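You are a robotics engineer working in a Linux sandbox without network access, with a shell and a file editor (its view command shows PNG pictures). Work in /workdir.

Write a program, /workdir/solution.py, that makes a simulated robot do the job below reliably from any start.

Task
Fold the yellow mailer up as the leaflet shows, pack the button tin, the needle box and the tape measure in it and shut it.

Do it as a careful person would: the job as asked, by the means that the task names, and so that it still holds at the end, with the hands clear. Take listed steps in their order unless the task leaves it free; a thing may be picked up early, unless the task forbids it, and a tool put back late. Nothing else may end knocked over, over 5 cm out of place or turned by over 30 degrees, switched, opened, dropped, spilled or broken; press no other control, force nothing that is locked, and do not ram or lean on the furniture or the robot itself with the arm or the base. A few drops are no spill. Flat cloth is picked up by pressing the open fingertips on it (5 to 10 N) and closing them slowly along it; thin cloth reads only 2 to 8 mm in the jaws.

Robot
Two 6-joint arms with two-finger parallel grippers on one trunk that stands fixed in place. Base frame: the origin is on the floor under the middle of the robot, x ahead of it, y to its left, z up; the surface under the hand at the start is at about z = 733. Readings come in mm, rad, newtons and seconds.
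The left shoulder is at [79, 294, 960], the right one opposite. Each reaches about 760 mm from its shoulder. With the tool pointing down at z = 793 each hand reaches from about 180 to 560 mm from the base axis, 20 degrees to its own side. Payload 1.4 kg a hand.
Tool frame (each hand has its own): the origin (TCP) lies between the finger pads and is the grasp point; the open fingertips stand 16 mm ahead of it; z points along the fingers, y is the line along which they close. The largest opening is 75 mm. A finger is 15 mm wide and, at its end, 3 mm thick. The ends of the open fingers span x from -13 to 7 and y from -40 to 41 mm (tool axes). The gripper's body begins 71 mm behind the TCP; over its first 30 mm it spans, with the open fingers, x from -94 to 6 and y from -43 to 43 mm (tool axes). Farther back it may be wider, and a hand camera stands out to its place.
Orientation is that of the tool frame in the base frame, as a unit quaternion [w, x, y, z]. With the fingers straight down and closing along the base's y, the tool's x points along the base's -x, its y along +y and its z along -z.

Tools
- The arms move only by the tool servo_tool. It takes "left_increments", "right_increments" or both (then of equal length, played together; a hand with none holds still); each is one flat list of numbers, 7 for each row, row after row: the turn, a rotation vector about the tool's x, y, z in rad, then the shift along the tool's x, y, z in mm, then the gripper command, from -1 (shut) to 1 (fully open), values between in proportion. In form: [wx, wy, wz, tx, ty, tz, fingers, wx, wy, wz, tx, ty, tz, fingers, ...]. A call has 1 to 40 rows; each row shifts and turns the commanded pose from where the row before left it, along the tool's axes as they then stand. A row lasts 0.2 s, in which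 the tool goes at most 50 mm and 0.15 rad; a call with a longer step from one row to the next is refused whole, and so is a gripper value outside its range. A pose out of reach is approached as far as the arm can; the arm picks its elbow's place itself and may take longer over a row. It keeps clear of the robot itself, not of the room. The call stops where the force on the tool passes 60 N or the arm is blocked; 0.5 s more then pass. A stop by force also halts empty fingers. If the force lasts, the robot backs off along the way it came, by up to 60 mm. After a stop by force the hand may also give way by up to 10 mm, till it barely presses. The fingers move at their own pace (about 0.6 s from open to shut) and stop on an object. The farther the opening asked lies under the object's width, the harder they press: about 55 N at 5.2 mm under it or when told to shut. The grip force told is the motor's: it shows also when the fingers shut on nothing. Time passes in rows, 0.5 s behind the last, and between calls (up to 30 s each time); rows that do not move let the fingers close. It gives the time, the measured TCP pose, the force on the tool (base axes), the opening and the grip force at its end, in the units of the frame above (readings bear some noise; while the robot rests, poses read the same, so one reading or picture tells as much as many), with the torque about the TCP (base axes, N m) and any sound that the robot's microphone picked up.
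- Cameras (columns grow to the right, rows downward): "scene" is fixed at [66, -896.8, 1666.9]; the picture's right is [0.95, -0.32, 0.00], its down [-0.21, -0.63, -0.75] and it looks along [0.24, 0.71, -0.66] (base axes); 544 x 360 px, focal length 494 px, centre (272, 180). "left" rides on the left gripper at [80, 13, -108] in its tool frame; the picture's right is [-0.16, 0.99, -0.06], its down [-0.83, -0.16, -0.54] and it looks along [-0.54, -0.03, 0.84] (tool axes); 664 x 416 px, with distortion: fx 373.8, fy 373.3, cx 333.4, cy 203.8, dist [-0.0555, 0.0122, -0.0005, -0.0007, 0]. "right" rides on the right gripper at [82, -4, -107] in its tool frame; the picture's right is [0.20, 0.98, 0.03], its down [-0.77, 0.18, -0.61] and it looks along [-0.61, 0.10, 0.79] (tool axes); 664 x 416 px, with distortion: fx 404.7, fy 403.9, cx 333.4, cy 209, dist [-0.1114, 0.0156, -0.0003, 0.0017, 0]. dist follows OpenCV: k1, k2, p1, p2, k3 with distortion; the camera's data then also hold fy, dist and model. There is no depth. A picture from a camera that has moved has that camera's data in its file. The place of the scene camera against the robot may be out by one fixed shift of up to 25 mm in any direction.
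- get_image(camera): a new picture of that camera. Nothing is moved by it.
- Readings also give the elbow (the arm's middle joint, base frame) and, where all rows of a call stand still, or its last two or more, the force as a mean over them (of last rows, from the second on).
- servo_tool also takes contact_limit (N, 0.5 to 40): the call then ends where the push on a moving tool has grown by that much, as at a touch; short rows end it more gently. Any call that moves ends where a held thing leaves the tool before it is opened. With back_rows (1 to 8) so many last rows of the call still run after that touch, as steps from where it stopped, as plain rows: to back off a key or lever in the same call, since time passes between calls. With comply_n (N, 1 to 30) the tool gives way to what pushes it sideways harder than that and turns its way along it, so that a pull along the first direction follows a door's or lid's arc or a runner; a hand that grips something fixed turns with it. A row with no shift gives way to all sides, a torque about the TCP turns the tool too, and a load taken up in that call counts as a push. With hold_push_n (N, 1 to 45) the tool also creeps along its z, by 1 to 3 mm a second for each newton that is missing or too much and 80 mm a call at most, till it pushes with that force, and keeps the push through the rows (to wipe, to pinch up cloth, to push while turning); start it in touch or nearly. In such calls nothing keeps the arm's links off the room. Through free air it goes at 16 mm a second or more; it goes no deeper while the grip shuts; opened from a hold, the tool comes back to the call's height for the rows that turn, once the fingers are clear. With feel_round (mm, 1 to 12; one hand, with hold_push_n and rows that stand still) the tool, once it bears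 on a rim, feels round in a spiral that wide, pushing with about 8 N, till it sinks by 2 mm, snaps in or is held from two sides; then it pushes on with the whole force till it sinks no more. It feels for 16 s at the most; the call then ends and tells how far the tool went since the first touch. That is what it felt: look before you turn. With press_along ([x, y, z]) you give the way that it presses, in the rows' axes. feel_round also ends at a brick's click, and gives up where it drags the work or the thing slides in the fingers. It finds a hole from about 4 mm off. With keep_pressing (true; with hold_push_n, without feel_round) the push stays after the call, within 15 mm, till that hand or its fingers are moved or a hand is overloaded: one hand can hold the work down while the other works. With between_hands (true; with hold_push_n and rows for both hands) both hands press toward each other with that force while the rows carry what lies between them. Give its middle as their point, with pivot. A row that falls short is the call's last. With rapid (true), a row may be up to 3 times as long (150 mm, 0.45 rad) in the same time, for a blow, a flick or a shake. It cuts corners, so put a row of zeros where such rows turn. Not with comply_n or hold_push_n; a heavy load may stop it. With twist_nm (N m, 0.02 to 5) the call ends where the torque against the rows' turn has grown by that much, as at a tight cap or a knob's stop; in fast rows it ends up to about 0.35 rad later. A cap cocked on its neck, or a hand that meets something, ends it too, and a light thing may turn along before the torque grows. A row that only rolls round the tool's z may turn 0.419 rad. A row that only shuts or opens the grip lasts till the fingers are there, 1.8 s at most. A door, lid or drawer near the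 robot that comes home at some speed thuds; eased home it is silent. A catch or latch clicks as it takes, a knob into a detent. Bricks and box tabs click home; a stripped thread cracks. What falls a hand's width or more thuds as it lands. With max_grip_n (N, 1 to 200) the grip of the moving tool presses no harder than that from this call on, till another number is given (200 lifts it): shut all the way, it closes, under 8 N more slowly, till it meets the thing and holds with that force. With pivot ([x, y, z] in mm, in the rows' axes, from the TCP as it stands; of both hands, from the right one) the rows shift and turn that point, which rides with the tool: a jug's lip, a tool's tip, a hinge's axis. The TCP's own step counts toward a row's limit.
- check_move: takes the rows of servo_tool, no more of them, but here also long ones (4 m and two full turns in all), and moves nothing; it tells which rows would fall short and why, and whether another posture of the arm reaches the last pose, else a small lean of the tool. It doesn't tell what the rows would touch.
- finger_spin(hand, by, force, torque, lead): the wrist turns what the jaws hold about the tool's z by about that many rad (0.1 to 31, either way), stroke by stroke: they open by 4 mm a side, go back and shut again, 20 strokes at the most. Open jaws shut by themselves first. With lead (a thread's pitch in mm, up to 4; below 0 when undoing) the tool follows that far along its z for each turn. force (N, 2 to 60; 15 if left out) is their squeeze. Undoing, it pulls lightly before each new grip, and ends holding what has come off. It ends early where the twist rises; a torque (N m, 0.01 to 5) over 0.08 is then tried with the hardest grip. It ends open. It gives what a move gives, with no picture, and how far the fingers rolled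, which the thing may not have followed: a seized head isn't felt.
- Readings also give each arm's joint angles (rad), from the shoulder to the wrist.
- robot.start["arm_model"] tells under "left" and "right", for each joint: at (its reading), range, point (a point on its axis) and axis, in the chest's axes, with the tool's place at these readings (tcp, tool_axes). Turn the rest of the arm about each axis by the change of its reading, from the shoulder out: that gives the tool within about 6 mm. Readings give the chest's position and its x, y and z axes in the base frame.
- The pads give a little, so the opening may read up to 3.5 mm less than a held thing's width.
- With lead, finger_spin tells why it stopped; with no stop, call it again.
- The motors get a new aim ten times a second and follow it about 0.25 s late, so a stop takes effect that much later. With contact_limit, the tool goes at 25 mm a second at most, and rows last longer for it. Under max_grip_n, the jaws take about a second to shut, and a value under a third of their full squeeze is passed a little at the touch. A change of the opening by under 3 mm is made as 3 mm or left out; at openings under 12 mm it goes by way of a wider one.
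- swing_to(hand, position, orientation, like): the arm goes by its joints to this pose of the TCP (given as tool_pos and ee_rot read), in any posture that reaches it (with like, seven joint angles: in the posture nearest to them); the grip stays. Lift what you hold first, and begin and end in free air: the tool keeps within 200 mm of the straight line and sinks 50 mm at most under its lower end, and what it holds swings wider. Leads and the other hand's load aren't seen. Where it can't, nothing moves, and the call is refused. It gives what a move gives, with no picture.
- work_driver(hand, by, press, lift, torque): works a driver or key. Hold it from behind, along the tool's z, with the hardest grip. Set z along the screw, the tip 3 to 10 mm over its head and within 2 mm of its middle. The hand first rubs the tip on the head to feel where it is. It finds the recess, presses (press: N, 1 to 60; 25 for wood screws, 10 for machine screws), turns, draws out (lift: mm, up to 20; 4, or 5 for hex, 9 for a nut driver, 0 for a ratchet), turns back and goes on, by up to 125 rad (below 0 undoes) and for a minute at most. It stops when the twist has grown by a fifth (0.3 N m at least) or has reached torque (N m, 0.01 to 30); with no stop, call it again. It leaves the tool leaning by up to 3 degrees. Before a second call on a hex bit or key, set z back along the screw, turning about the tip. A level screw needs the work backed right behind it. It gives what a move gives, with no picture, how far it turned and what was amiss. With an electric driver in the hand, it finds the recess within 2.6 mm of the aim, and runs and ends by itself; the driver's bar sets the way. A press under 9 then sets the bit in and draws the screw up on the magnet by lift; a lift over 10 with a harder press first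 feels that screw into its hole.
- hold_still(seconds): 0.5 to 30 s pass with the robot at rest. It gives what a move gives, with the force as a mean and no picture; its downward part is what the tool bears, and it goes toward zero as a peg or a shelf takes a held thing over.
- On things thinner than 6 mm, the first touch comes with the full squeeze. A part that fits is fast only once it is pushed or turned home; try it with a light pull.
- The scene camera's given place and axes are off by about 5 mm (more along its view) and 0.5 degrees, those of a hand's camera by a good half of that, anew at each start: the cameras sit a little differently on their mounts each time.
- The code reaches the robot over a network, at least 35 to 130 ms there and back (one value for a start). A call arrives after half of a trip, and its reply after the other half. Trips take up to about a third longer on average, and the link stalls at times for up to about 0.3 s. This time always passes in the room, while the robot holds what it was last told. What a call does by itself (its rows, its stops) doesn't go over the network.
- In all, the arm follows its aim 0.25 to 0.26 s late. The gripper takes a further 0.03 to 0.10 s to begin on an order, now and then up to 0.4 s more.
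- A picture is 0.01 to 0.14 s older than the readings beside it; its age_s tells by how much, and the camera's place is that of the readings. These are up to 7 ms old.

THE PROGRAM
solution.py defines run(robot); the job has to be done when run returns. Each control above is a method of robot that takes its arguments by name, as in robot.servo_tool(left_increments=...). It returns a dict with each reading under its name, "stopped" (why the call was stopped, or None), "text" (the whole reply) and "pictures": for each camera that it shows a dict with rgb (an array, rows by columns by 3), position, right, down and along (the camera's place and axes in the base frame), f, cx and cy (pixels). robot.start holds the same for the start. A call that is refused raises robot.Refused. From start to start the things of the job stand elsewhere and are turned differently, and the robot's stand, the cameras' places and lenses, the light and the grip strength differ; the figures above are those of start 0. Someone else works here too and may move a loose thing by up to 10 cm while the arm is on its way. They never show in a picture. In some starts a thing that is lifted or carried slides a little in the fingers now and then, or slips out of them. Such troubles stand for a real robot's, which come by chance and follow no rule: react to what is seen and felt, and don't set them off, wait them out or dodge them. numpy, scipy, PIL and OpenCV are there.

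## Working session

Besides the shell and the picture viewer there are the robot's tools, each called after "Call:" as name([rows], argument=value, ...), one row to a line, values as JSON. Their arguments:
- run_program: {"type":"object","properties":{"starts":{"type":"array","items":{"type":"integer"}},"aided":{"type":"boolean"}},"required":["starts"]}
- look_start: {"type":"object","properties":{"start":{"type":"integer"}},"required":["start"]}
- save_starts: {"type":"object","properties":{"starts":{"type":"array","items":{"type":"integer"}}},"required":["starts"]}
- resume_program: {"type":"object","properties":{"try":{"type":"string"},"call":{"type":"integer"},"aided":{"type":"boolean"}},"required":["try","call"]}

Start 0 reads:
t: 0.0
left_tool_pos: [338.4, 204.2, 945.3]
left_ee_rot: [0.002, 0.001, 1.0, 0.0]
left_force: [0.7, -0.3, 0.1]
left_wrist_torque: [-0.01, 0.03, -0.01]
left_opening: 75.0
left_grasp_force: 0.1
left_joint angles: [0.29, 0.251, 0.0, 1.679, 1.21, 1.573, 0.288]
left_elbow: [141.9, 276.1, 1216.1]
right_tool_pos: [307.8, -126.7, 980.9]
right_ee_rot: [-0.002, -0.002, 1.0, 0.002]
right_force: [-0.1, 0.2, 0.4]
right_wrist_torque: [-0.02, 0.05, 0.01]
right_opening: 75.0
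right_grasp_force: 0.1
right_joint angles: [0.534, 0.26, 0.0, 1.527, 1.358, 1.566, 0.531]
right_elbow: [135.9, -255.1, 1215.1]
chest position: [-0.1, -0.1, 959.9]
chest axes: [[1.0, 0.0, 0.0], [0.0, 1.0, 0.0], [0.0, 0.0, 1.0]]
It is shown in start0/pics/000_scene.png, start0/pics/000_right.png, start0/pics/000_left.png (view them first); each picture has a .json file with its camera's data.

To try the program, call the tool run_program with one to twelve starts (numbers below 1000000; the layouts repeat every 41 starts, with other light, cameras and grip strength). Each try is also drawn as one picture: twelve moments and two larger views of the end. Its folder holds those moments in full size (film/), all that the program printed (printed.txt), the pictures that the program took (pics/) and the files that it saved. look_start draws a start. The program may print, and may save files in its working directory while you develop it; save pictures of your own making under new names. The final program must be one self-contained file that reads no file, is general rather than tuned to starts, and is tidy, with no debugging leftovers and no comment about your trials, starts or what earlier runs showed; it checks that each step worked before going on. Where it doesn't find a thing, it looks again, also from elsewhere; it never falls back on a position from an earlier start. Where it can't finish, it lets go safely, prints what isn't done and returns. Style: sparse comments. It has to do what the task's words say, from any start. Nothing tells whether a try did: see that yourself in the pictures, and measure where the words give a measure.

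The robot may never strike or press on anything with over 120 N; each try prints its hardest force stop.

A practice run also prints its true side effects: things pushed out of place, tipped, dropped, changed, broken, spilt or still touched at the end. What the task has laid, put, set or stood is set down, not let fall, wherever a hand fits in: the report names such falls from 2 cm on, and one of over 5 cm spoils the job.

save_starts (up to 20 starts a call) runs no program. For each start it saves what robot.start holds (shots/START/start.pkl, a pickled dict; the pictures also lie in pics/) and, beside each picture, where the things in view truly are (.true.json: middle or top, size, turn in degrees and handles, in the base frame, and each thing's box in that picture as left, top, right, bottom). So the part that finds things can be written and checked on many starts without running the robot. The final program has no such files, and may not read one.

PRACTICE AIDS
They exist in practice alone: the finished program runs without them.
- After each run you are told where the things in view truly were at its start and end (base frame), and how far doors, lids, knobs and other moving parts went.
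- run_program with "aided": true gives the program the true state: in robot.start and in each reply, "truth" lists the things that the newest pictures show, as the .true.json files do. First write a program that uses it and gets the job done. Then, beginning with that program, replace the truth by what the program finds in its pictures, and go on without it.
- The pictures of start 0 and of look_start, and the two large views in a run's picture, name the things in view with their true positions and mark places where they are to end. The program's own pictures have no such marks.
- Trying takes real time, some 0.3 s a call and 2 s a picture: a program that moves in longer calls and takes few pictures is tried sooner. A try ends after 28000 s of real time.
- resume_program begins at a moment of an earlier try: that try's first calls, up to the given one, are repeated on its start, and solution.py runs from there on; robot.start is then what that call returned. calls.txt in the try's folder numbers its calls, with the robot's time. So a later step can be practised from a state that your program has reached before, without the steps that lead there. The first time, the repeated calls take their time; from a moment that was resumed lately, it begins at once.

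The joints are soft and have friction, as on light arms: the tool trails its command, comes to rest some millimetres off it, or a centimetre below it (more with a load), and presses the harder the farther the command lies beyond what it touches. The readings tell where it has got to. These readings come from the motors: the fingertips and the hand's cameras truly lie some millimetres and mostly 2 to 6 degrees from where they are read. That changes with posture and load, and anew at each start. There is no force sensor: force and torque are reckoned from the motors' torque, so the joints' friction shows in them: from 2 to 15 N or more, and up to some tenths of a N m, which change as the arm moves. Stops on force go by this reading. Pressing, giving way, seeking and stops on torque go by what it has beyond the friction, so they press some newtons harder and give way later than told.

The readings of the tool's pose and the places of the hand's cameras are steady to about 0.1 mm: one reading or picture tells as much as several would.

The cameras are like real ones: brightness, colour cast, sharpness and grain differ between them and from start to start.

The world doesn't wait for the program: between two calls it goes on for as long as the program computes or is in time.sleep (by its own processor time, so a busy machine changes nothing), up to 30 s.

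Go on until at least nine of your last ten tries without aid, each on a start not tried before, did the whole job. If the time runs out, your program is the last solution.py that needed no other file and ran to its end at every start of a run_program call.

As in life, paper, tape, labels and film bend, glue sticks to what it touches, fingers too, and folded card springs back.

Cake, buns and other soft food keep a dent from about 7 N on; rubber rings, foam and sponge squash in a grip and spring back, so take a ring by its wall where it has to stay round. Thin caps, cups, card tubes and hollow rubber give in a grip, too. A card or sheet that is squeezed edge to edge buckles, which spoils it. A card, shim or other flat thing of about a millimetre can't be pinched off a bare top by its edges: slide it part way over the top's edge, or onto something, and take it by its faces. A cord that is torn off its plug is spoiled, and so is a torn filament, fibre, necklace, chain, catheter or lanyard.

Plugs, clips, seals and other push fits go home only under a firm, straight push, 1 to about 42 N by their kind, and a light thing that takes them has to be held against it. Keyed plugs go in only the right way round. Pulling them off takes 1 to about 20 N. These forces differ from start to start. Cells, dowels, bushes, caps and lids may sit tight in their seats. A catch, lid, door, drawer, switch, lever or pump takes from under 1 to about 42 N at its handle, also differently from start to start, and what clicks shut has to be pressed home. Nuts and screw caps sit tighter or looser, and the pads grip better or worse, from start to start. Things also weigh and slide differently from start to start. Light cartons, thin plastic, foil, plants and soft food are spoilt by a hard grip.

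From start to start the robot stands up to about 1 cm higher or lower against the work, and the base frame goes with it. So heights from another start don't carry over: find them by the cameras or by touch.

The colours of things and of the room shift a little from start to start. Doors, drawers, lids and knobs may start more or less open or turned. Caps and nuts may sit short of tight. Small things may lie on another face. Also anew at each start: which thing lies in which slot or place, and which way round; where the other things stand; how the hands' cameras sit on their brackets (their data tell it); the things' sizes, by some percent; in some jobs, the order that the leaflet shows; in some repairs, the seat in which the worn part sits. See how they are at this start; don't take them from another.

```bash
cd /workdir; ls -laR . | head -50; cat start0/pics/*.json; nproc; free -g; python3 -c "import cv2, scipy, numpy; print(cv2.__version__, scipy.__version__, numpy.__version__)"; pip list 2>/dev/null
```

```text
.:
total 16
drwxr-xr-x  4 agent agent 4096 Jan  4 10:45 .
drwxr-xr-x 22 root  root  4096 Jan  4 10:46 ..
drwxr-xr-x  2 agent agent 4096 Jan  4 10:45 pics
drwxr-xr-x  3 agent agent 4096 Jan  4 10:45 start0

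./pics:
total 8
drwxr-xr-x 2 agent agent 4096 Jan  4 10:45 .
drwxr-xr-x 4 agent agent 4096 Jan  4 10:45 ..

./start0:
total 12
drwxr-xr-x 3 agent agent 4096 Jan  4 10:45 .
drwxr-xr-x 4 agent agent 4096 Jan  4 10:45 ..
drwxr-xr-x 2 agent agent 4096 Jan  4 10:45 pics

./start0/pics:
total 1108
drwxr-xr-x 2 agent agent   4096 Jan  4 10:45 .
drwxr-xr-x 3 agent agent   4096 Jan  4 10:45 ..
-rw-r--r-- 1 agent agent    277 Jan  1  1970 000_left.json
-rw-r--r-- 1 agent agent 413555 Jan  1  1970 000_left.png
-rw-r--r-- 1 agent agent    275 Jan  1  1970 000_right.json
-rw-r--r-- 1 agent agent 364596 Jan  1  1970 000_right.png
-rw-r--r-- 1 agent agent    194 Jan  1  1970 000_scene.json
-rw-r--r-- 1 agent agent 329404 Jan  1  1970 000_scene.png
{"position": [257.6, 216.3, 1052.6], "right": [0.1567, 0.9855, 0.0637], "down": [0.8234, -0.1661, 0.5426], "along": [0.5455, -0.0326, -0.8375], "f": 373.8, "cx": 333.4, "cy": 203.8, "fy": 373.3, "dist": [-0.0555, 0.0122, -0.0005, -0.0007, 0], "model": "radial", "age_s": 0.041}{"position": [225.9, -132.1, 1087.4], "right": [-0.208, 0.9778, -0.0259], "down": [0.7709, 0.1802, 0.6109], "along": [0.602, 0.1071, -0.7913], "f": 404.7, "cx": 333.4, "cy": 209.0, "fy": 403.9, "dist": [-0.1114, 0.0156, -0.0003, 0.0017, 0], "model": "radial", "age_s": 0.043}{"position": [66.0, -896.8, 1666.9], "right": [0.9484, -0.317, 0.0], "down": [-0.2107, -0.6305, -0.747], "along": [0.2368, 0.7085, -0.6648], "f": 494.5, "cx": 272.0, "cy": 180.0, "age_s": 0.084}2
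               total        used        free      shared  buff/cache   available
Mem:               3           0           3           0           0           3
Swap:              0           0           0
4.12.0 1.16.1 2.3.5
```

View /workdir/start0/pics/000_scene.png

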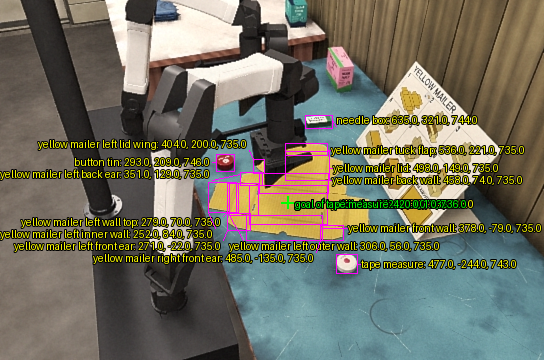

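View /workdir/start0/pics/000_right.png

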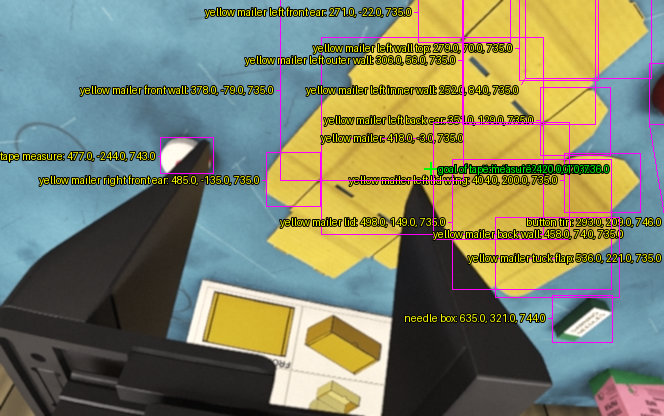

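View /workdir/start0/pics/000_left.png

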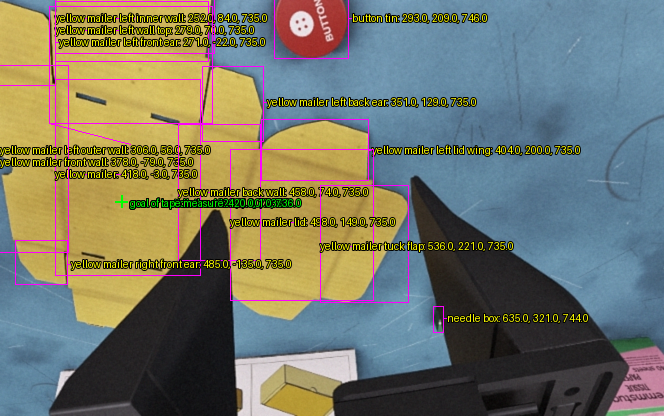

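Call:
save_starts(starts=[0,1,2,3,4,5,6,7,8,9,10,11,12,13,14,15,16,17,18,19])

```text
shots/0: start.pkl, pics/000_scene.true.json, pics/000_right.true.json, pics/000_left.true.json
shots/1: start.pkl, pics/000_scene.true.json, pics/000_right.true.json, pics/000_left.true.json
shots/2: start.pkl, pics/000_scene.true.json, pics/000_right.true.json, pics/000_left.true.json
shots/3: start.pkl, pics/000_scene.true.json, pics/000_right.true.json, pics/000_left.true.json
shots/4: start.pkl, pics/000_scene.true.json, pics/000_right.true.json, pics/000_left.true.json
shots/5: start.pkl, pics/000_scene.true.json, pics/000_right.true.json, pics/000_left.true.json
shots/6: start.pkl, pics/000_scene.true.json, pics/000_right.true.json, pics/000_left.true.json
shots/7: start.pkl, pics/000_scene.true.json, pics/000_right.true.json, pics/000_left.true.json
shots/8: start.pkl, pics/000_scene.true.json, pics/000_right.true.json, pics/000_left.true.json
shots/9: start.pkl, pics/000_scene.true.json, pics/000_right.true.json, pics/000_left.true.json
shots/10: start.pkl, pics/000_scene.true.json, pics/000_right.true.json, pics/000_left.true.json
shots/11: start.pkl, pics/000_scene.true.json, pics/000_right.true.json, pics/000_left.true.json
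shots/12: start.pkl, pics/000_scene.true.json, pics/000_right.true.json, pics/000_left.true.json
shots/13: start.pkl, pics/000_scene.true.json, pics/000_right.true.json, pics/000_left.true.json
shots/14: start.pkl, pics/000_scene.true.json, pics/000_right.true.json, pics/000_left.true.json
shots/15: start.pkl, pics/000_scene.true.json, pics/000_right.true.json, pics/000_left.true.json
shots/16: start.pkl, pics/000_scene.true.json, pics/000_right.true.json, pics/000_left.true.json
shots/17: start.pkl, pics/000_scene.true.json, pics/000_right.true.json, pics/000_left.true.json
shots/18: start.pkl, pics/000_scene.true.json, pics/000_right.true.json, pics/000_left.true.json
shots/19: start.pkl, pics/000_scene.true.json, pics/000_right.true.json, pics/000_left.true.json
```

```bash
cd /workdir; ls -R shots | head -30; cat shots/0/pics/*scene.true.json
```

```text
shots:
0
1
10
11
12
13
14
15
16
17
18
19
2
3
4
5
6
7
8
9

shots/0:
pics
start.pkl

shots/0/pics:
000_left.json
000_left.png
000_left.true.json
{"time_s": 0.0, "things": [{"name": "yellow mailer", "centre": [418.0, -3.0, 735.0], "size": [196.0, 118.0, 3.0], "yaw": -28.0, "tilt": 0, "foot_top_z": [733.0, 736.0], "box": [249, 185, 327, 224]}, {"name": "button tin", "centre": [293.0, 209.0, 746.0], "size": [53.0, 53.0, 25.0], "yaw": -171.0, "tilt": 0, "foot_top_z": [733.0, 758.0], "box": [216, 154, 234, 171]}, {"name": "yellow mailer inside", "top": [420.0, 1.0, 736.0], "size": [152.0, 91.0], "yaw": -28.0}, {"name": "needle box", "centre": [635.0, 321.0, 744.0], "size": [80.0, 34.0, 21.0], "yaw": 172.0, "tilt": 0, "foot_top_z": [733.0, 755.0], "box": [305, 115, 332, 128]}, {"name": "tape measure", "centre": [477.0, -244.0, 743.0], "size": [50.0, 50.0, 20.0], "yaw": -159.0, "tilt": 0, "foot_top_z": [733.0, 753.0], "box":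 [336, 254, 357, 273]}, {"name": "yellow mailer left lid wing", "centre": [404.0, 200.0, 735.0], "handles": [[394.0, 220.0, 735.0]], "moves": "turns", "axis": [0.47, 0.88, 0.0], "pivot": [420.0, 188.0, 735.0], "now": 0.0, "shut_open": [90.0, 0.0], "box": [253, 159, 264, 173]}, {"name": "yellow mailer left back ear", "centre": [351.0, 129.0, 735.0], "handles": [[330.0, 135.0, 735.0]], "moves": "turns", "axis": [0.47, 0.88, 0.0], "pivot": [374.0, 118.0, 735.0], "now": 0.0, "shut_open": [90.0, 0.0], "box": [240, 172, 262, 185]}, {"name": "yellow mailer left wall top", "centre": [279.0, 70.0, 735.0], "moves": "turns", "axis": [0.47, 0.88, 0.0], "pivot": [282.0, 68.0, 735.0], "now": 0.0, "shut_open": [90.0, 0.0], "box": [227, 183, 238, 212]}, {"name": "yellow mailer left inner wall", "centre": [252.0, 84.0, 735.0], "handles": [[235.0, 93.0, 735.0]], "moves": "turns", "axis": [0.47, 0.88, 0.0], "pivot": [276.0, 72.0, 735.0], "now": 0.0, "shut_open": [90.0, 0.0], "box": [208, 182, 236, 212]}, {"name": "yellow mailer left outer wall", "centre": [306.0, 56.0, 735.0], "moves": "turns", "axis": [0.47, 0.88, 0.0], "pivot": [331.0, 43.0, 735.0], "now": -0.0, "shut_open": [90.0, 0.0], "box": [229, 183, 258, 215]}, {"name": "yellow mailer front wall", "centre": [378.0, -79.0, 735.0], "moves": "turns", "axis": [-0.88, 0.47, 0.0], "pivot": [390.0, -55.0, 735.0], "now": 0.0, "shut_open": [90.0, 0.0], "box": [246, 215, 322, 240]}, {"name": "yellow mailer left front ear", "centre": [271.0, -22.0, 735.0], "handles": [[254.0, -9.0, 735.0]], "moves": "turns", "axis": [0.47, 0.88, 0.0], "pivot": [293.0, -36.0, 735.0], "now": -0.0, "shut_open": [90.0, 0.0], "box": [227, 213, 250, 230]}, {"name": "yellow mailer lid", "centre": [498.0, 149.0, 735.0], "moves": "turns", "axis": [0.88, -0.47, 0.0], "pivot":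 [471.0, 98.0, 735.0], "now": -0.0, "shut_open": [90.0, 0.0], "box": [285, 151, 329, 180]}, {"name": "yellow mailer back wall", "centre": [458.0, 74.0, 735.0], "moves": "turns", "axis": [0.88, -0.47, 0.0], "pivot": [445.0, 49.0, 735.0], "now": -0.0, "shut_open": [90.0, 0.0], "box": [259, 173, 328, 193]}, {"name": "yellow mailer tuck flap", "centre": [536.0, 221.0, 735.0], "handles": [[543.0, 235.0, 735.0]], "moves": "turns", "axis": [0.88, -0.47, 0.0], "pivot": [524.0, 199.0, 735.0], "now": -0.0, "shut_open": [90.0, 0.0], "box": [285, 143, 327, 155]}, {"name": "yellow mailer right front ear", "centre": [485.0, -135.0, 735.0], "handles": [[505.0, -141.0, 735.0]], "moves": "turns", "axis": [-0.47, -0.88, 0.0], "pivot": [461.0, -124.0, 735.0], "now": -0.0, "shut_open": [90.0, 0.0], "box": [320, 225, 343, 240]}]}
```

```bash
cd /workdir; cat > t0.py <<'E'
import json,glob,pickle,numpy as np
for s in range(20):
    T={}
    for f in glob.glob(f'shots/{s}/pics/*.true.json'):
        for t in json.load(open(f))['things']: T[t['name']]=t
    print(s,len(T))
    for k,t in T.items():
        if 'size' in t: print('   ',k,t.get('centre',t.get('top')),t['size'],t['yaw'],t.get('tilt'),t.get('foot_top_z'))
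d=pickle.load(open('shots/0/start.pkl','rb'))
for k,v in d.items():
    if k!='pictures': print(k,v)
print({k:list(v) for k,v in d['pictures'].items()})
E
python3 t0.py
python3 -c "
import cv2,numpy as np
ims=[cv2.imread(f'/workdir/shots/{s}/pics/000_scene.png') for s in range(12)]
cv2.imwrite('/workdir/pics/m.png',np.vstack([np.hstack(ims[i*3:i*3+3]) for i in range(4)]))
"
```

```text
0 16
    yellow mailer [418.0, -3.0, 735.0] [196.0, 118.0, 3.0] -28.0 0 [733.0, 736.0]
    button tin [293.0, 209.0, 746.0] [53.0, 53.0, 25.0] -171.0 0 [733.0, 758.0]
    yellow mailer inside [420.0, 1.0, 736.0] [152.0, 91.0] -28.0 None None
    needle box [635.0, 321.0, 744.0] [80.0, 34.0, 21.0] 172.0 0 [733.0, 755.0]
    tape measure [477.0, -244.0, 743.0] [50.0, 50.0, 20.0] -159.0 0 [733.0, 753.0]
1 16
    yellow mailer [433.0, 0.0, 728.0] [196.0, 118.0, 3.0] -83.0 0 [727.0, 730.0]
    button tin [448.0, 339.0, 739.0] [50.0, 50.0, 25.0] -164.0 0 [727.0, 752.0]
    yellow mailer inside [437.0, 1.0, 730.0] [152.0, 91.0] -83.0 None None
    needle box [546.0, 213.0, 738.0] [76.0, 32.0, 22.0] 33.0 0 [727.0, 748.0]
    tape measure [559.0, -429.0, 736.0] [49.0, 49.0, 19.0] 149.0 0 [727.0, 745.0]
2 16
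    yellow mailer [437.0, -53.0, 734.0] [196.0, 118.0, 3.0] 151.0 0 [732.0, 735.0]
    button tin [419.0, -336.0, 743.0] [49.0, 49.0, 22.0] -101.0 0 [732.0, 754.0]
    yellow mailer inside [435.0, -57.0, 735.0] [152.0, 91.0] 151.0 None None
    needle box [426.0, 322.0, 742.0] [77.0, 33.0, 20.0] 106.0 0 [732.0, 752.0]
    tape measure [273.0, 272.0, 742.0] [48.0, 48.0, 19.0] -146.0 0 [732.0, 752.0]
3 16
    yellow mailer [318.0, -76.0, 722.0] [196.0, 118.0, 3.0] -117.0 0 [721.0, 724.0]
    button tin [369.0, -339.0, 733.0] [54.0, 54.0, 24.0] -159.0 0 [721.0, 745.0]
    yellow mailer inside [322.0, -78.0, 724.0] [152.0, 91.0] -117.0 None None
    needle box [561.0, 268.0, 731.0] [83.0, 35.0, 21.0] -28.0 0 [721.0, 742.0]
    tape measure [339.0, 230.0, 730.0] [50.0, 50.0, 19.0] -120.0 0 [721.0, 739.0]
4 16
    yellow mailer [360.0, 58.0, 727.0] [196.0, 118.0, 3.0] -43.0 0 [726.0, 729.0]
    button tin [295.0, 305.0, 737.0] [53.0, 53.0, 23.0] -67.0 0 [726.0, 749.0]
    yellow mailer inside [363.0, 61.0, 729.0] [152.0, 91.0] -43.0 None None
    needle box [454.0, 328.0, 736.0] [86.0, 36.0, 20.0] 26.0 0 [726.0, 746.0]
    tape measure [537.0, -203.0, 735.0] [54.0, 54.0, 18.0] -159.0 0 [726.0, 744.0]
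5 16
    yellow mailer [391.0, -244.0, 727.0] [196.0, 118.0, 3.0] 21.0 0 [725.0, 728.0]
    button tin [266.0, 151.0, 737.0] [55.0, 55.0, 23.0] 96.0 0 [725.0, 748.0]
    yellow mailer inside [389.0, -241.0, 728.0] [152.0, 91.0] 21.0 None None
    needle box [343.0, 87.0, 735.0] [80.0, 34.0, 20.0] 140.0 0 [725.0, 745.0]
    tape measure [327.0, -454.0, 735.0] [54.0, 54.0, 20.0] 141.0 0 [725.0, 745.0]
6 16
    yellow mailer [454.0, -165.0, 724.0] [196.0, 118.0, 3.0] -90.0 0 [723.0, 726.0]
    button tin [509.0, 110.0, 734.0] [52.0, 52.0, 22.0] -124.0 0 [723.0, 745.0]
    yellow mailer inside [458.0, -165.0, 726.0] [152.0, 91.0] -90.0 None None
    needle box [326.0, 190.0, 732.0] [79.0, 34.0, 19.0] -86.0 0 [723.0, 742.0]
    tape measure [598.0, -379.0, 733.0] [51.0, 51.0, 20.0] -142.0 0 [723.0, 743.0]
7 16
    yellow mailer [553.0, -67.0, 728.0] [196.0, 118.0, 3.0] 76.0 0 [726.0, 729.0]
    button tin [671.0, -401.0, 738.0] [50.0, 50.0, 24.0] -22.0 0 [726.0, 750.0]
    yellow mailer inside [549.0, -66.0, 729.0] [152.0, 91.0] 76.0 None None
    needle box [584.0, 292.0, 736.0] [82.0, 35.0, 19.0] -95.0 0 [726.0, 745.0]
    tape measure [413.0, 263.0, 736.0] [51.0, 51.0, 18.0] -35.0 0 [726.0, 745.0]
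8 16
    yellow mailer [353.0, -96.0, 737.0] [196.0, 118.0, 3.0] -76.0 0 [736.0, 739.0]
    button tin [445.0, 303.0, 748.0] [53.0, 53.0, 24.0] 2.0 0 [736.0, 760.0]
    yellow mailer inside [356.0, -95.0, 739.0] [152.0, 91.0] -76.0 None None
    needle box [254.0, 182.0, 746.0] [82.0, 35.0, 21.0] -10.0 0 [736.0, 757.0]
    tape measure [679.0, -266.0, 745.0] [52.0, 52.0, 19.0] 151.0 0 [736.0, 755.0]
9 16
    yellow mailer [390.0, -36.0, 725.0] [196.0, 118.0, 3.0] -81.0 0 [723.0, 726.0]
    button tin [422.0, 281.0, 736.0] [51.0, 51.0, 25.0] -75.0 0 [723.0, 748.0]
    yellow mailer inside [394.0, -35.0, 726.0] [152.0, 91.0] -81.0 None None
    needle box [299.0, 303.0, 733.0] [84.0, 36.0, 20.0] -35.0 0 [723.0, 743.0]
    tape measure [499.0, -330.0, 734.0] [51.0, 51.0, 21.0] -57.0 0 [723.0, 744.0]
10 16
    yellow mailer [466.0, -28.0, 731.0] [196.0, 118.0, 3.0] -158.0 0 [730.0, 733.0]
    button tin [292.0, 313.0, 742.0] [50.0, 50.0, 25.0] -30.0 0 [730.0, 754.0]
    yellow mailer inside [467.0, -31.0, 733.0] [152.0, 91.0] -158.0 None None
    needle box [324.0, -347.0, 740.0] [76.0, 32.0, 21.0] 170.0 0 [730.0, 750.0]
    tape measure [477.0, 232.0, 738.0] [51.0, 51.0, 18.0] 135.0 0 [730.0, 747.0]
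11 16
    yellow mailer [417.0, -107.0, 741.0] [196.0, 118.0, 3.0] -125.0 0 [739.0, 742.0]
    button tin [351.0, -388.0, 751.0] [53.0, 53.0, 23.0] 146.0 0 [739.0, 762.0]
    yellow mailer inside [420.0, -109.0, 742.0] [152.0, 91.0] -125.0 None None
    needle box [528.0, 241.0, 749.0] [77.0, 33.0, 19.0] 44.0 0 [739.0, 758.0]
    tape measure [293.0, 161.0, 749.0] [48.0, 48.0, 19.0] -6.0 0 [739.0, 759.0]
12 16
    yellow mailer [499.0, 86.0, 732.0] [196.0, 118.0, 3.0] 155.0 0 [731.0, 734.0]
    button tin [461.0, -224.0, 742.0] [54.0, 54.0, 22.0] 86.0 0 [731.0, 753.0]
    yellow mailer inside [497.0, 83.0, 734.0] [152.0, 91.0] 155.0 None None
    needle box [349.0, 367.0, 741.0] [79.0, 34.0, 21.0] -175.0 0 [731.0, 751.0]
    tape measure [507.0, 291.0, 740.0] [47.0, 47.0, 20.0] 138.0 0 [731.0, 750.0]
13 16
    yellow mailer [421.0, -17.0, 739.0] [196.0, 118.0, 3.0] -89.0 0 [737.0, 740.0]
    button tin [678.0, -290.0, 748.0] [50.0, 50.0, 22.0] -78.0 0 [737.0, 760.0]
    yellow mailer inside [425.0, -17.0, 740.0] [152.0, 91.0] -89.0 None None
    needle box [534.0, 245.0, 747.0] [76.0, 32.0, 20.0] -121.0 0 [737.0, 757.0]
    tape measure [425.0, 371.0, 747.0] [47.0, 47.0, 19.0] 58.0 0 [737.0, 756.0]
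14 16
    yellow mailer [377.0, -113.0, 728.0] [196.0, 118.0, 3.0] -62.0 0 [726.0, 729.0]
    button tin [341.0, 353.0, 738.0] [50.0, 50.0, 24.0] 83.0 0 [726.0, 751.0]
    yellow mailer inside [380.0, -111.0, 729.0] [152.0, 91.0] -62.0 None None
    needle box [455.0, -392.0, 736.0] [74.0, 32.0, 18.0] -46.0 0 [726.0, 745.0]
    tape measure [304.0, 159.0, 736.0] [48.0, 48.0, 19.0] -10.0 0 [726.0, 745.0]
15 16
    yellow mailer [480.0, -60.0, 731.0] [196.0, 118.0, 3.0] -39.0 0 [730.0, 733.0]
    button tin [432.0, 272.0, 741.0] [49.0, 49.0, 22.0] -89.0 0 [730.0, 752.0]
    yellow mailer inside [482.0, -57.0, 733.0] [152.0, 91.0] -39.0 None None
    needle box [445.0, 187.0, 739.0] [84.0, 36.0, 19.0] -163.0 0 [730.0, 749.0]
    tape measure [501.0, -347.0, 740.0] [48.0, 48.0, 20.0] 117.0 0 [730.0, 750.0]
16 16
    yellow mailer [401.0, 119.0, 726.0] [196.0, 118.0, 3.0] -173.0 0 [725.0, 728.0]
    button tin [295.0, -216.0, 737.0] [55.0, 55.0, 24.0] 38.0 0 [725.0, 749.0]
    yellow mailer inside [402.0, 115.0, 728.0] [152.0, 91.0] -173.0 None None
    needle box [409.0, 359.0, 735.0] [78.0, 33.0, 19.0] -145.0 0 [725.0, 744.0]
    tape measure [287.0, 324.0, 734.0] [49.0, 49.0, 18.0] 53.0 0 [725.0, 743.0]
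17 16
    yellow mailer [451.0, 70.0, 723.0] [196.0, 118.0, 3.0] -163.0 0 [722.0, 725.0]
    button tin [537.0, 300.0, 733.0] [53.0, 53.0, 22.0] -60.0 0 [722.0, 744.0]
    yellow mailer inside [452.0, 66.0, 725.0] [152.0, 91.0] -163.0 None None
    needle box [421.0, -296.0, 731.0] [79.0, 34.0, 19.0] -134.0 0 [722.0, 740.0]
    tape measure [348.0, 230.0, 732.0] [54.0, 54.0, 20.0] -120.0 0 [722.0, 742.0]
18 16
    yellow mailer [452.0, 3.0, 730.0] [196.0, 118.0, 3.0] -107.0 0 [728.0, 731.0]
    button tin [613.0, 144.0, 741.0] [55.0, 55.0, 24.0] -12.0 0 [729.0, 753.0]
    yellow mailer inside [456.0, 1.0, 731.0] [152.0, 91.0] -107.0 None None
    needle box [499.0, 286.0, 738.0] [80.0, 34.0, 19.0] 114.0 0 [728.0, 747.0]
    tape measure [441.0, -313.0, 737.0] [53.0, 53.0, 18.0] -79.0 0 [728.0, 746.0]
19 16
    yellow mailer [435.0, -45.0, 732.0] [196.0, 118.0, 3.0] -179.0 0 [731.0, 734.0]
    button tin [308.0, 271.0, 743.0] [48.0, 48.0, 24.0] 62.0 0 [731.0, 755.0]
    yellow mailer inside [435.0, -49.0, 734.0] [152.0, 91.0] -179.0 None None
    needle box [463.0, 243.0, 741.0] [75.0, 32.0, 21.0] -2.0 0 [731.0, 752.0]
    tape measure [334.0, -390.0, 740.0] [47.0, 47.0, 18.0] -166.0 0 [731.0, 749.0]
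stopped None
text t: 0.0
left_tool_pos: [338.4, 204.2, 945.3]
left_ee_rot: [0.002, 0.001, 1.0, 0.0]
left_force: [0.7, -0.3, 0.1]
left_wrist_torque: [-0.01, 0.03, -0.01]
left_opening: 75.0
left_grasp_force: 0.1
left_joint angles: [0.29, 0.251, 0.0, 1.679, 1.21, 1.573, 0.288]
left_elbow: [141.9, 276.1, 1216.1]
right_tool_pos: [307.8, -126.7, 980.9]
right_ee_rot: [-0.002, -0.002, 1.0, 0.002]
right_force: [-0.1, 0.2, 0.4]
right_wrist_torque: [-0.02, 0.05, 0.01]
right_opening: 75.0
right_grasp_force: 0.1
right_joint angles: [0.534, 0.26, 0.0, 1.527, 1.358, 1.566, 0.531]
right_elbow: [135.9, -255.1, 1215.1]
chest position: [-0.1, -0.1, 959.9]
chest axes: [[1.0, 0.0, 0.0], [0.0, 1.0, 0.0], [0.0, 0.0, 1.0]]
t 0.0
left_tool_pos [338.4, 204.2, 945.3]
left_ee_rot [0.002, 0.001, 1.0, 0.0]
left_force [0.7, -0.3, 0.1]
left_wrist_torque [-0.01, 0.03, -0.01]
left_opening 75.0
left_grasp_force 0.1
left_joint angles [0.29, 0.251, 0.0, 1.679, 1.21, 1.573, 0.288]
left_elbow [141.9, 276.1, 1216.1]
right_tool_pos [307.8, -126.7, 980.9]
right_ee_rot [-0.002, -0.002, 1.0, 0.002]
right_force [-0.1, 0.2, 0.4]
right_wrist_torque [-0.02, 0.05, 0.01]
right_opening 75.0
right_grasp_force 0.1
right_joint angles [0.534, 0.26, 0.0, 1.527, 1.358, 1.566, 0.531]
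right_elbow [135.9, -255.1, 1215.1]
chest position [-0.1, -0.1, 959.9]
chest axes [[1.0, 0.0, 0.0], [0.0, 1.0, 0.0], [0.0, 0.0, 1.0]]
arm_model {'left': {'at': [0.28972, 0.2508, 0.0, 1.67988, 1.20864, 1.57237, 0.2878], 'range': [[-2.58309, 3.01942], [-1.53589, 2.05949], [0.0, 0.0], [0.03491, 3.05433], [-1.53589, 1.53589], [0.03491, 3.10669], [-2.05949, 2.05949]], 'point': [[60.0, 300.0, -40.9], [79.2, 294.3, 0.0], [79.2, 294.3, 0.0], [141.9, 275.5, 255.7], [381.9, 204.0, 225.6], [420.0, 192.7, 151.7], [382.2, 204.0, 116.3]], 'axis': [[0.0, 0.0, -1.0], [0.2857, 0.9583, 0.0], [0.0, 0.0, 0.0], [0.2857, 0.9583, 0.0], [0.2857, 0.9583, 0.0], [0.9583, -0.2857, 0.0023], [-0.0027, -0.0009, 1.0]], 'slides': [False, False, False, False, False, False, False], 'tcp': [338.5, 204.2, -14.8], 'tool_axes': [[-1.0, 0.002, -0.0027], [0.002, 1.0, 0.0009], [0.0027, 0.0009, -1.0]]}, 'right': {'at': [0.5332, 0.2604, 0.0, 1.52699, 1.35787, 1.56504, 0.53023], 'range': [[-2.58309, 3.01942], [-1.53589, 2.05949], [0.0, 0.0], [0.03491, 3.05433], [-1.53589, 1.53589], [0.03491, 3.10669], [-2.05949, 2.05949]], 'point': [[60.0, -300.0, -40.9], [77.2, -289.8, 0.0], [77.2, -289.8, 0.0], [135.7, -255.3, 255.1], [352.9, -127.1, 261.1], [386.7, -107.2, 186.9], [352.5, -127.1, 151.8]], 'axis': [[0.0, 0.0, 1.0], [-0.5083, 0.8612, 0.0], [0.0, 0.0, 0.0], [-0.5083, 0.8612, 0.0], [-0.5083, 0.8612, 0.0], [-0.8612, -0.5083, 0.0035], [-0.006, 0.0031, -1.0]], 'slides': [False, False, False, False, False, False, False], 'tcp': [307.7, -126.8, 21.0], 'tool_axes': [[-1.0, -0.0031, 0.006], [-0.003, 1.0, 0.0032], [-0.006, 0.0031, -1.0]]}}
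{'scene': ['position', 'right', 'down', 'along', 'f', 'cx', 'cy', 'age_s', 'rgb'], 'right': ['position', 'right', 'down', 'along', 'f', 'cx', 'cy', 'fy', 'dist', 'model', 'age_s', 'rgb'], 'left': ['position', 'right', 'down', 'along', 'f', 'cx', 'cy', 'fy', 'dist', 'model', 'age_s', 'rgb']}
```

View /workdir/pics/m.png

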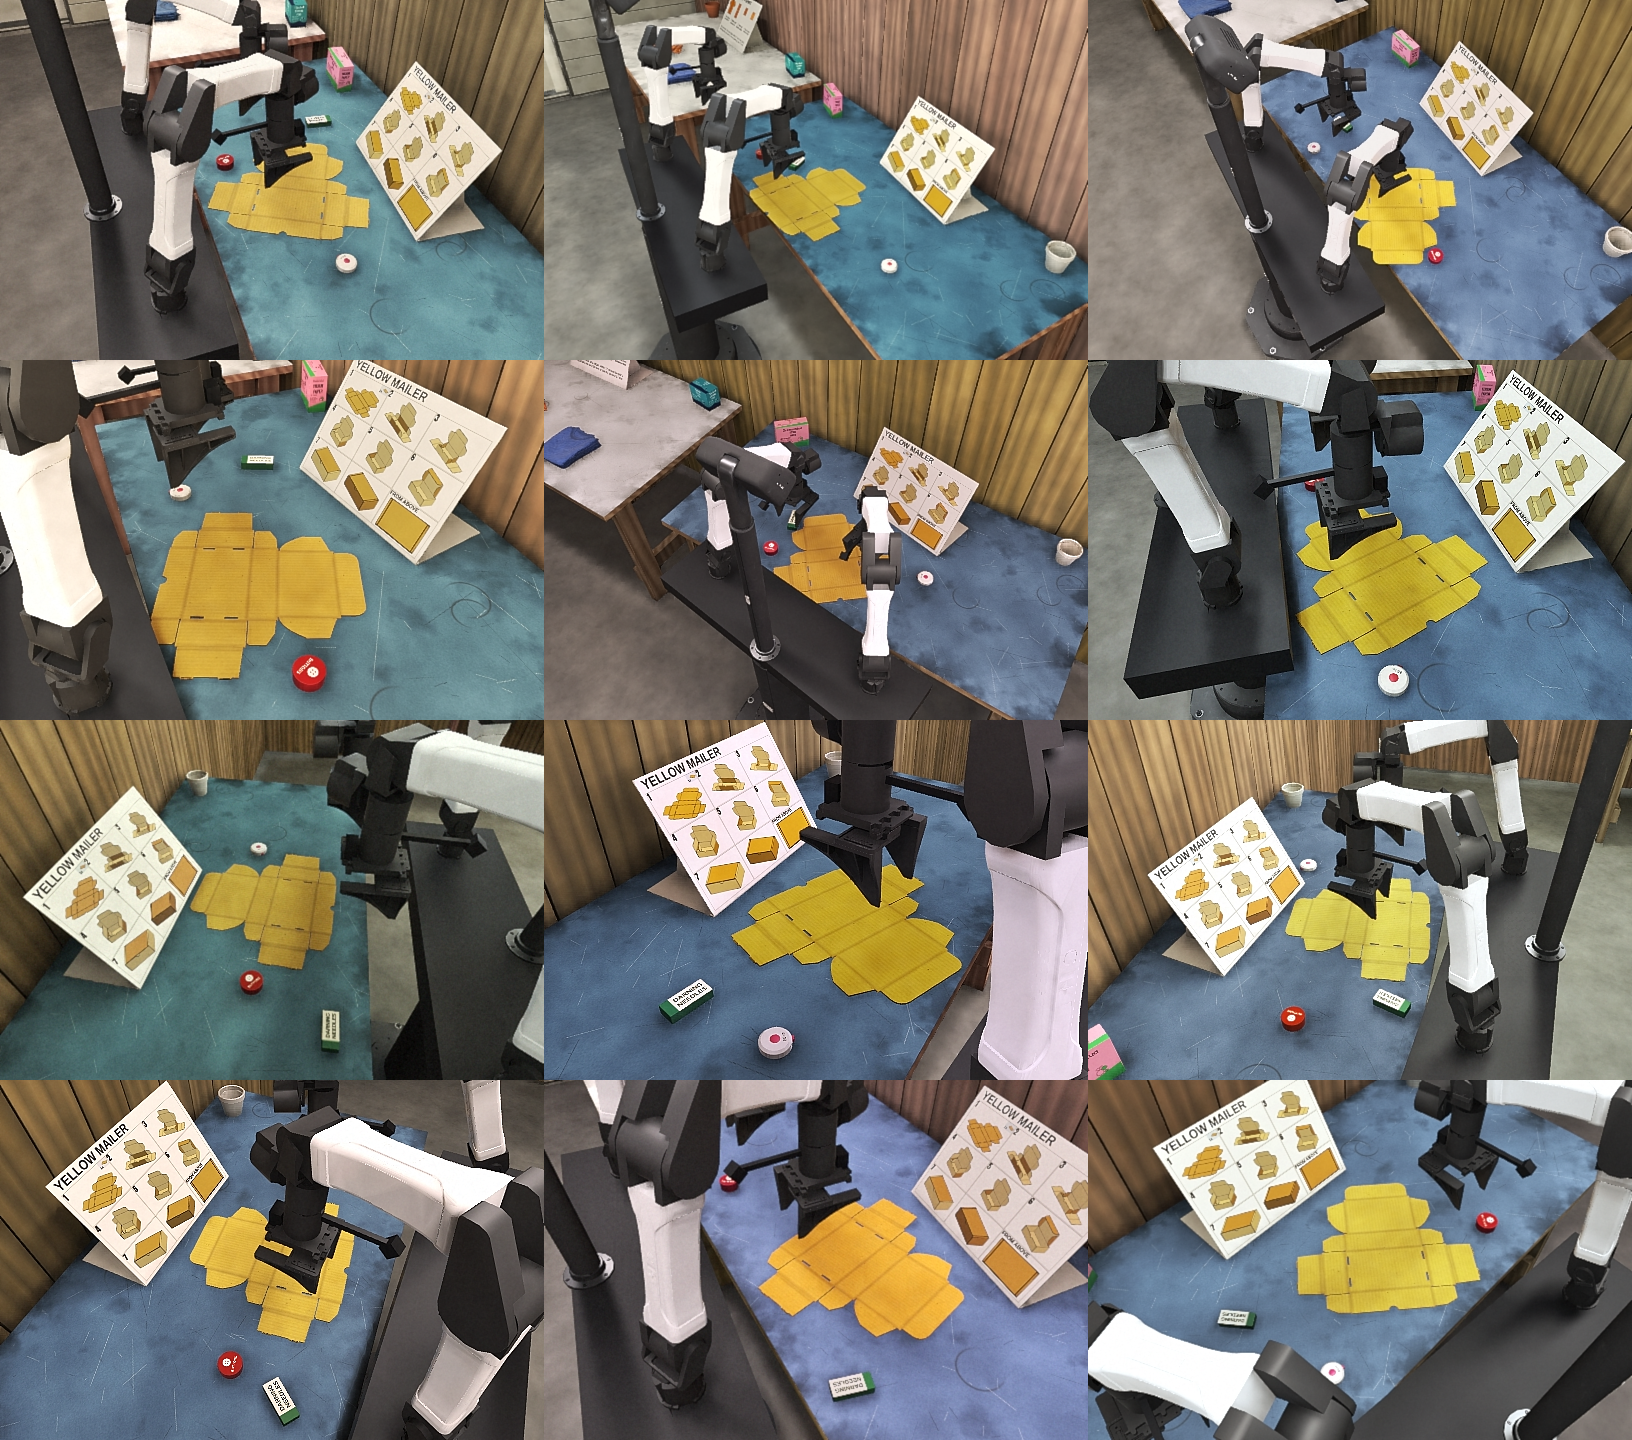

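Call:
save_starts(starts=[20,21,22,23,24,25,26,27,28,29,30,31,32,33,34,35,36,37,38,39])

```text
shots/20: start.pkl, pics/000_scene.true.json, pics/000_right.true.json, pics/000_left.true.json
shots/21: start.pkl, pics/000_scene.true.json, pics/000_right.true.json, pics/000_left.true.json
shots/22: start.pkl, pics/000_scene.true.json, pics/000_right.true.json, pics/000_left.true.json
shots/23: start.pkl, pics/000_scene.true.json, pics/000_right.true.json, pics/000_left.true.json
shots/24: start.pkl, pics/000_scene.true.json, pics/000_right.true.json, pics/000_left.true.json
shots/25: start.pkl, pics/000_scene.true.json, pics/000_right.true.json, pics/000_left.true.json
shots/26: start.pkl, pics/000_scene.true.json, pics/000_right.true.json, pics/000_left.true.json
shots/27: start.pkl, pics/000_scene.true.json, pics/000_right.true.json, pics/000_left.true.json
shots/28: start.pkl, pics/000_scene.true.json, pics/000_right.true.json, pics/000_left.true.json
shots/29: start.pkl, pics/000_scene.true.json, pics/000_right.true.json, pics/000_left.true.json
shots/30: start.pkl, pics/000_scene.true.json, pics/000_right.true.json, pics/000_left.true.json
shots/31: start.pkl, pics/000_scene.true.json, pics/000_right.true.json, pics/000_left.true.json
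shots/32: start.pkl, pics/000_scene.true.json, pics/000_right.true.json, pics/000_left.true.json
shots/33: start.pkl, pics/000_scene.true.json, pics/000_right.true.json, pics/000_left.true.json
shots/34: start.pkl, pics/000_scene.true.json, pics/000_right.true.json, pics/000_left.true.json
shots/35: start.pkl, pics/000_scene.true.json, pics/000_right.true.json, pics/000_left.true.json
shots/36: start.pkl, pics/000_scene.true.json, pics/000_right.true.json, pics/000_left.true.json
shots/37: start.pkl, pics/000_scene.true.json, pics/000_right.true.json, pics/000_left.true.json
shots/38: start.pkl, pics/000_scene.true.json, pics/000_right.true.json, pics/000_left.true.json
shots/39: start.pkl, pics/000_scene.true.json, pics/000_right.true.json, pics/000_left.true.json
```

Call:
save_starts(starts=[40])

```text
shots/40: start.pkl, pics/000_scene.true.json, pics/000_right.true.json, pics/000_left.true.json
```

```bash
cd /workdir; cat > t1.py <<'E'
import json,glob,pickle,numpy as np
from collections import defaultdict
A=defaultdict(list)
for s in range(41):
    T={}
    for f in glob.glob(f'shots/{s}/pics/*.true.json'):
        for t in json.load(open(f))['things']: T[t['name']]=t
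    m=T['yellow mailer']; c=np.array(m['centre']); a=np.radians(m['yaw'])
    R=np.array([[np.cos(a),-np.sin(a),0],[np.sin(a),np.cos(a),0],[0,0,1]])
    print(s,m['centre'],m['yaw'],m['size'],[ (T[k]['centre'][:2],T[k]['tilt']) if k in T else None for k in ('button tin','needle box','tape measure')])
    for k,t in T.items():
        if 'pivot' in t:
            A[k].append(np.r_[R.T@(np.array(t['pivot'])-c),R.T@(np.array(t['centre'])-c),R.T@(np.array(t.get('handles',[c])[0])-c),R.T@t['axis']])
np.set_printoptions(precision=1,suppress=True,linewidth=200)
for k,v in A.items(): print(k,len(v),np.mean(v,0),np.std(v,0)[:2])
E
python3 t1.py
```

```text
0 [418.0, -3.0, 735.0] -28.0 [196.0, 118.0, 3.0] [([293.0, 209.0], 0), ([635.0, 321.0], 0), ([477.0, -244.0], 0)]
1 [433.0, 0.0, 728.0] -83.0 [196.0, 118.0, 3.0] [([448.0, 339.0], 0), ([546.0, 213.0], 0), ([559.0, -429.0], 0)]
2 [437.0, -53.0, 734.0] 151.0 [196.0, 118.0, 3.0] [([419.0, -336.0], 0), ([426.0, 322.0], 0), ([273.0, 272.0], 0)]
3 [318.0, -76.0, 722.0] -117.0 [196.0, 118.0, 3.0] [([369.0, -339.0], 0), ([561.0, 268.0], 0), ([339.0, 230.0], 0)]
4 [360.0, 58.0, 727.0] -43.0 [196.0, 118.0, 3.0] [([295.0, 305.0], 0), ([454.0, 328.0], 0), ([537.0, -203.0], 0)]
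5 [391.0, -244.0, 727.0] 21.0 [196.0, 118.0, 3.0] [([266.0, 151.0], 0), ([343.0, 87.0], 0), ([327.0, -454.0], 0)]
6 [454.0, -165.0, 724.0] -90.0 [196.0, 118.0, 3.0] [([509.0, 110.0], 0), ([326.0, 190.0], 0), ([598.0, -379.0], 0)]
7 [553.0, -67.0, 728.0] 76.0 [196.0, 118.0, 3.0] [([671.0, -401.0], 0), ([584.0, 292.0], 0), ([413.0, 263.0], 0)]
8 [353.0, -96.0, 737.0] -76.0 [196.0, 118.0, 3.0] [([445.0, 303.0], 0), ([254.0, 182.0], 0), ([679.0, -266.0], 0)]
9 [390.0, -36.0, 725.0] -81.0 [196.0, 118.0, 3.0] [([422.0, 281.0], 0), ([299.0, 303.0], 0), ([499.0, -330.0], 0)]
10 [466.0, -28.0, 731.0] -158.0 [196.0, 118.0, 3.0] [([292.0, 313.0], 0), ([324.0, -347.0], 0), ([477.0, 232.0], 0)]
11 [417.0, -107.0, 741.0] -125.0 [196.0, 118.0, 3.0] [([351.0, -388.0], 0), ([528.0, 241.0], 0), ([293.0, 161.0], 0)]
12 [499.0, 86.0, 732.0] 155.0 [196.0, 118.0, 3.0] [([461.0, -224.0], 0), ([349.0, 367.0], 0), ([507.0, 291.0], 0)]
13 [421.0, -17.0, 739.0] -89.0 [196.0, 118.0, 3.0] [([678.0, -290.0], 0), ([534.0, 245.0], 0), ([425.0, 371.0], 0)]
14 [377.0, -113.0, 728.0] -62.0 [196.0, 118.0, 3.0] [([341.0, 353.0], 0), ([455.0, -392.0], 0), ([304.0, 159.0], 0)]
15 [480.0, -60.0, 731.0] -39.0 [196.0, 118.0, 3.0] [([432.0, 272.0], 0), ([445.0, 187.0], 0), ([501.0, -347.0], 0)]
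16 [401.0, 119.0, 726.0] -173.0 [196.0, 118.0, 3.0] [([295.0, -216.0], 0), ([409.0, 359.0], 0), ([287.0, 324.0], 0)]
17 [451.0, 70.0, 723.0] -163.0 [196.0, 118.0, 3.0] [([537.0, 300.0], 0), ([421.0, -296.0], 0), ([348.0, 230.0], 0)]
18 [452.0, 3.0, 730.0] -107.0 [196.0, 118.0, 3.0] [([613.0, 144.0], 0), ([499.0, 286.0], 0), ([441.0, -313.0], 0)]
19 [435.0, -45.0, 732.0] -179.0 [196.0, 118.0, 3.0] [([308.0, 271.0], 0), ([463.0, 243.0], 0), ([334.0, -390.0], 0)]
20 [475.0, -38.0, 734.0] -60.0 [196.0, 118.0, 3.0] [([456.0, -369.0], 0), ([430.0, 236.0], 0), ([365.0, 388.0], 0)]
21 [409.0, -96.0, 726.0] -41.0 [196.0, 118.0, 3.0] [([439.0, 193.0], 0), ([265.0, 166.0], 0), ([465.0, -392.0], 0)]
22 [429.0, -126.0, 722.0] 98.0 [196.0, 118.0, 3.0] [([391.0, -496.0], 0), ([481.0, 166.0], 0), ([600.0, 104.0], 0)]
23 [454.0, 19.0, 724.0] -92.0 [196.0, 118.0, 3.0] [([665.0, 235.0], 0), ([611.0, -252.0], 0), ([459.0, 320.0], 0)]
24 [481.0, 20.0, 725.0] -135.0 [196.0, 118.0, 3.0] [([678.0, 237.0], 0), ([512.0, 388.0], 0), ([700.0, -249.0], 0)]
25 [386.0, -147.0, 728.0] 144.0 [196.0, 118.0, 3.0] [([333.0, -465.0], 0), ([650.0, 72.0], 0), ([402.0, 143.0], 0)]
26 [464.0, -137.0, 726.0] -95.0 [196.0, 118.0, 3.0] [([641.0, 183.0], 0), ([386.0, 178.0], 0), ([560.0, -345.0], 0)]
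27 [291.0, -103.0, 736.0] -62.0 [196.0, 118.0, 3.0] [([499.0, -263.0], 0), ([460.0, 247.0], 0), ([238.0, 278.0], 0)]
28 [414.0, -157.0, 725.0] -109.0 [196.0, 118.0, 3.0] [([545.0, 186.0], 0), ([650.0, -39.0], 0), ([491.0, -437.0], 0)]
29 [432.0, 101.0, 732.0] -110.0 [196.0, 118.0, 3.0] [([416.0, 367.0], 0), ([629.0, 323.0], 0), ([568.0, -173.0], 0)]
30 [315.0, -256.0, 722.0] -30.0 [196.0, 118.0, 3.0] [([236.0, -499.0], 0), ([351.0, 75.0], 0), ([580.0, 183.0], 0)]
31 [488.0, -145.0, 732.0] -14.0 [196.0, 118.0, 3.0] [([350.0, 88.0], 0), ([510.0, 225.0], 0), ([667.0, -408.0], 0)]
32 [379.0, 66.0, 732.0] -67.0 [196.0, 118.0, 3.0] [([255.0, 355.0], 0), ([473.0, 353.0], 0), ([527.0, -237.0], 0)]
33 [445.0, 46.0, 734.0] 112.0 [196.0, 118.0, 3.0] [([295.0, 260.0], 0), ([654.0, 234.0], 0), ([501.0, -258.0], 0)]
34 [385.0, 0.0, 736.0] -97.0 [196.0, 118.0, 3.0] [([548.0, 224.0], 0), ([536.0, 289.0], 0), ([483.0, -292.0], 0)]
35 [376.0, -92.0, 740.0] 91.0 [196.0, 118.0, 3.0] [([399.0, 216.0], 0), None, ([493.0, -341.0], 0)]
36 [458.0, -207.0, 722.0] 29.0 [196.0, 118.0, 3.0] [([533.0, 255.0], 0), ([483.0, -454.0], 0), ([387.0, 173.0], 0)]
37 [350.0, -85.0, 741.0] -92.0 [196.0, 118.0, 3.0] [([355.0, 258.0], 0), ([380.0, -393.0], 0), ([513.0, 229.0], 0)]
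38 [373.0, -48.0, 729.0] -87.0 [196.0, 118.0, 3.0] [([579.0, 210.0], 0), ([559.0, 324.0], 0), ([541.0, -204.0], 0)]
39 [322.0, -16.0, 722.0] -4.0 [196.0, 118.0, 3.0] [([330.0, -239.0], 0), ([427.0, 341.0], 0), ([234.0, 400.0], 0)]
40 [398.0, -146.0, 732.0] 129.0 [196.0, 118.0, 3.0] [([538.0, 235.0], 0), ([439.0, -414.0], 0), ([469.0, 343.0], 0)]
yellow mailer left lid wing 20 [ -87.4  169.9    0.  -107.4  172.9    0.  -125.3  185.6    0.    -0.     1.     0. ] [0.9 0.6]
yellow mailer left back ear 24 [ -95.    87.3    0.  -121.    85.2    0.  -142.    81.3    0.    -0.     1.     0. ] [0.6 0.6]
yellow mailer left wall top 27 [-153.3   -0.2    0.  -156.8   -0.1    0.     0.     0.     0.    -0.     1.     0. ] [0.4 0.8]
yellow mailer left inner wall 25 [-160.2   -0.1    0.  -187.2   -0.     0.  -206.5   -0.     0.    -0.     1.     0. ] [0.4 1. ]
yellow mailer left outer wall 31 [ -98.3   -0.     0.  -126.1   -0.     0.     0.     0.     0.    -0.     1.     0. ] [0.4 0.6]
yellow mailer front wall 34 [  0.1 -58.9   0.    0.2 -86.2   0.    0.    0.    0.   -1.   -0.    0. ] [0.5 0.4]
yellow mailer left front ear 29 [ -94.7  -87.3    0.  -120.7  -85.3    0.  -141.8  -81.2    0.    -0.     1.     0. ] [0.6 0.5]
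yellow mailer lid 22 [ -0.1 114.    0.   -0.2 171.6   0.    0.    0.    0.    1.    0.    0. ] [0.6 0.4]
yellow mailer back wall 35 [-0.1 59.   0.  -0.  86.7  0.   0.   0.   0.   1.   0.   0. ] [0.6 0.4]
yellow mailer tuck flap 15 [ -0.1 228.7   0.   -0.2 252.7   0.   -0.  268.7   0.    1.    0.    0. ] [1.3 0.4]
yellow mailer right front ear 36 [ 95.1 -87.1   0.  121.  -85.    0.  142.  -80.9   0.    0.   -1.    0. ] [0.5 0.6]
yellow mailer right outer wall 36 [ 98.3   0.2   0.  126.    0.2   0.    0.    0.    0.    0.   -1.    0. ] [0.4 0.7]
yellow mailer right wall top 35 [153.4   0.1   0.  156.8   0.2   0.    0.    0.    0.    0.   -1.    0. ] [0.4 1. ]
yellow mailer right inner wall 31 [160.1   0.1   0.  187.2   0.1   0.  206.4   0.1   0.    0.   -1.    0. ] [0.4 1. ]
yellow mailer right back ear 28 [ 94.9  87.5   0.  120.8  85.5   0.  141.8  81.6   0.    0.   -1.    0. ] [0.6 0.7]
yellow mailer right lid wing 19 [ 86.9 169.9   0.  107.  173.    0.  124.9 185.7   0.    0.   -1.    0. ] [1.1 0.5]
```

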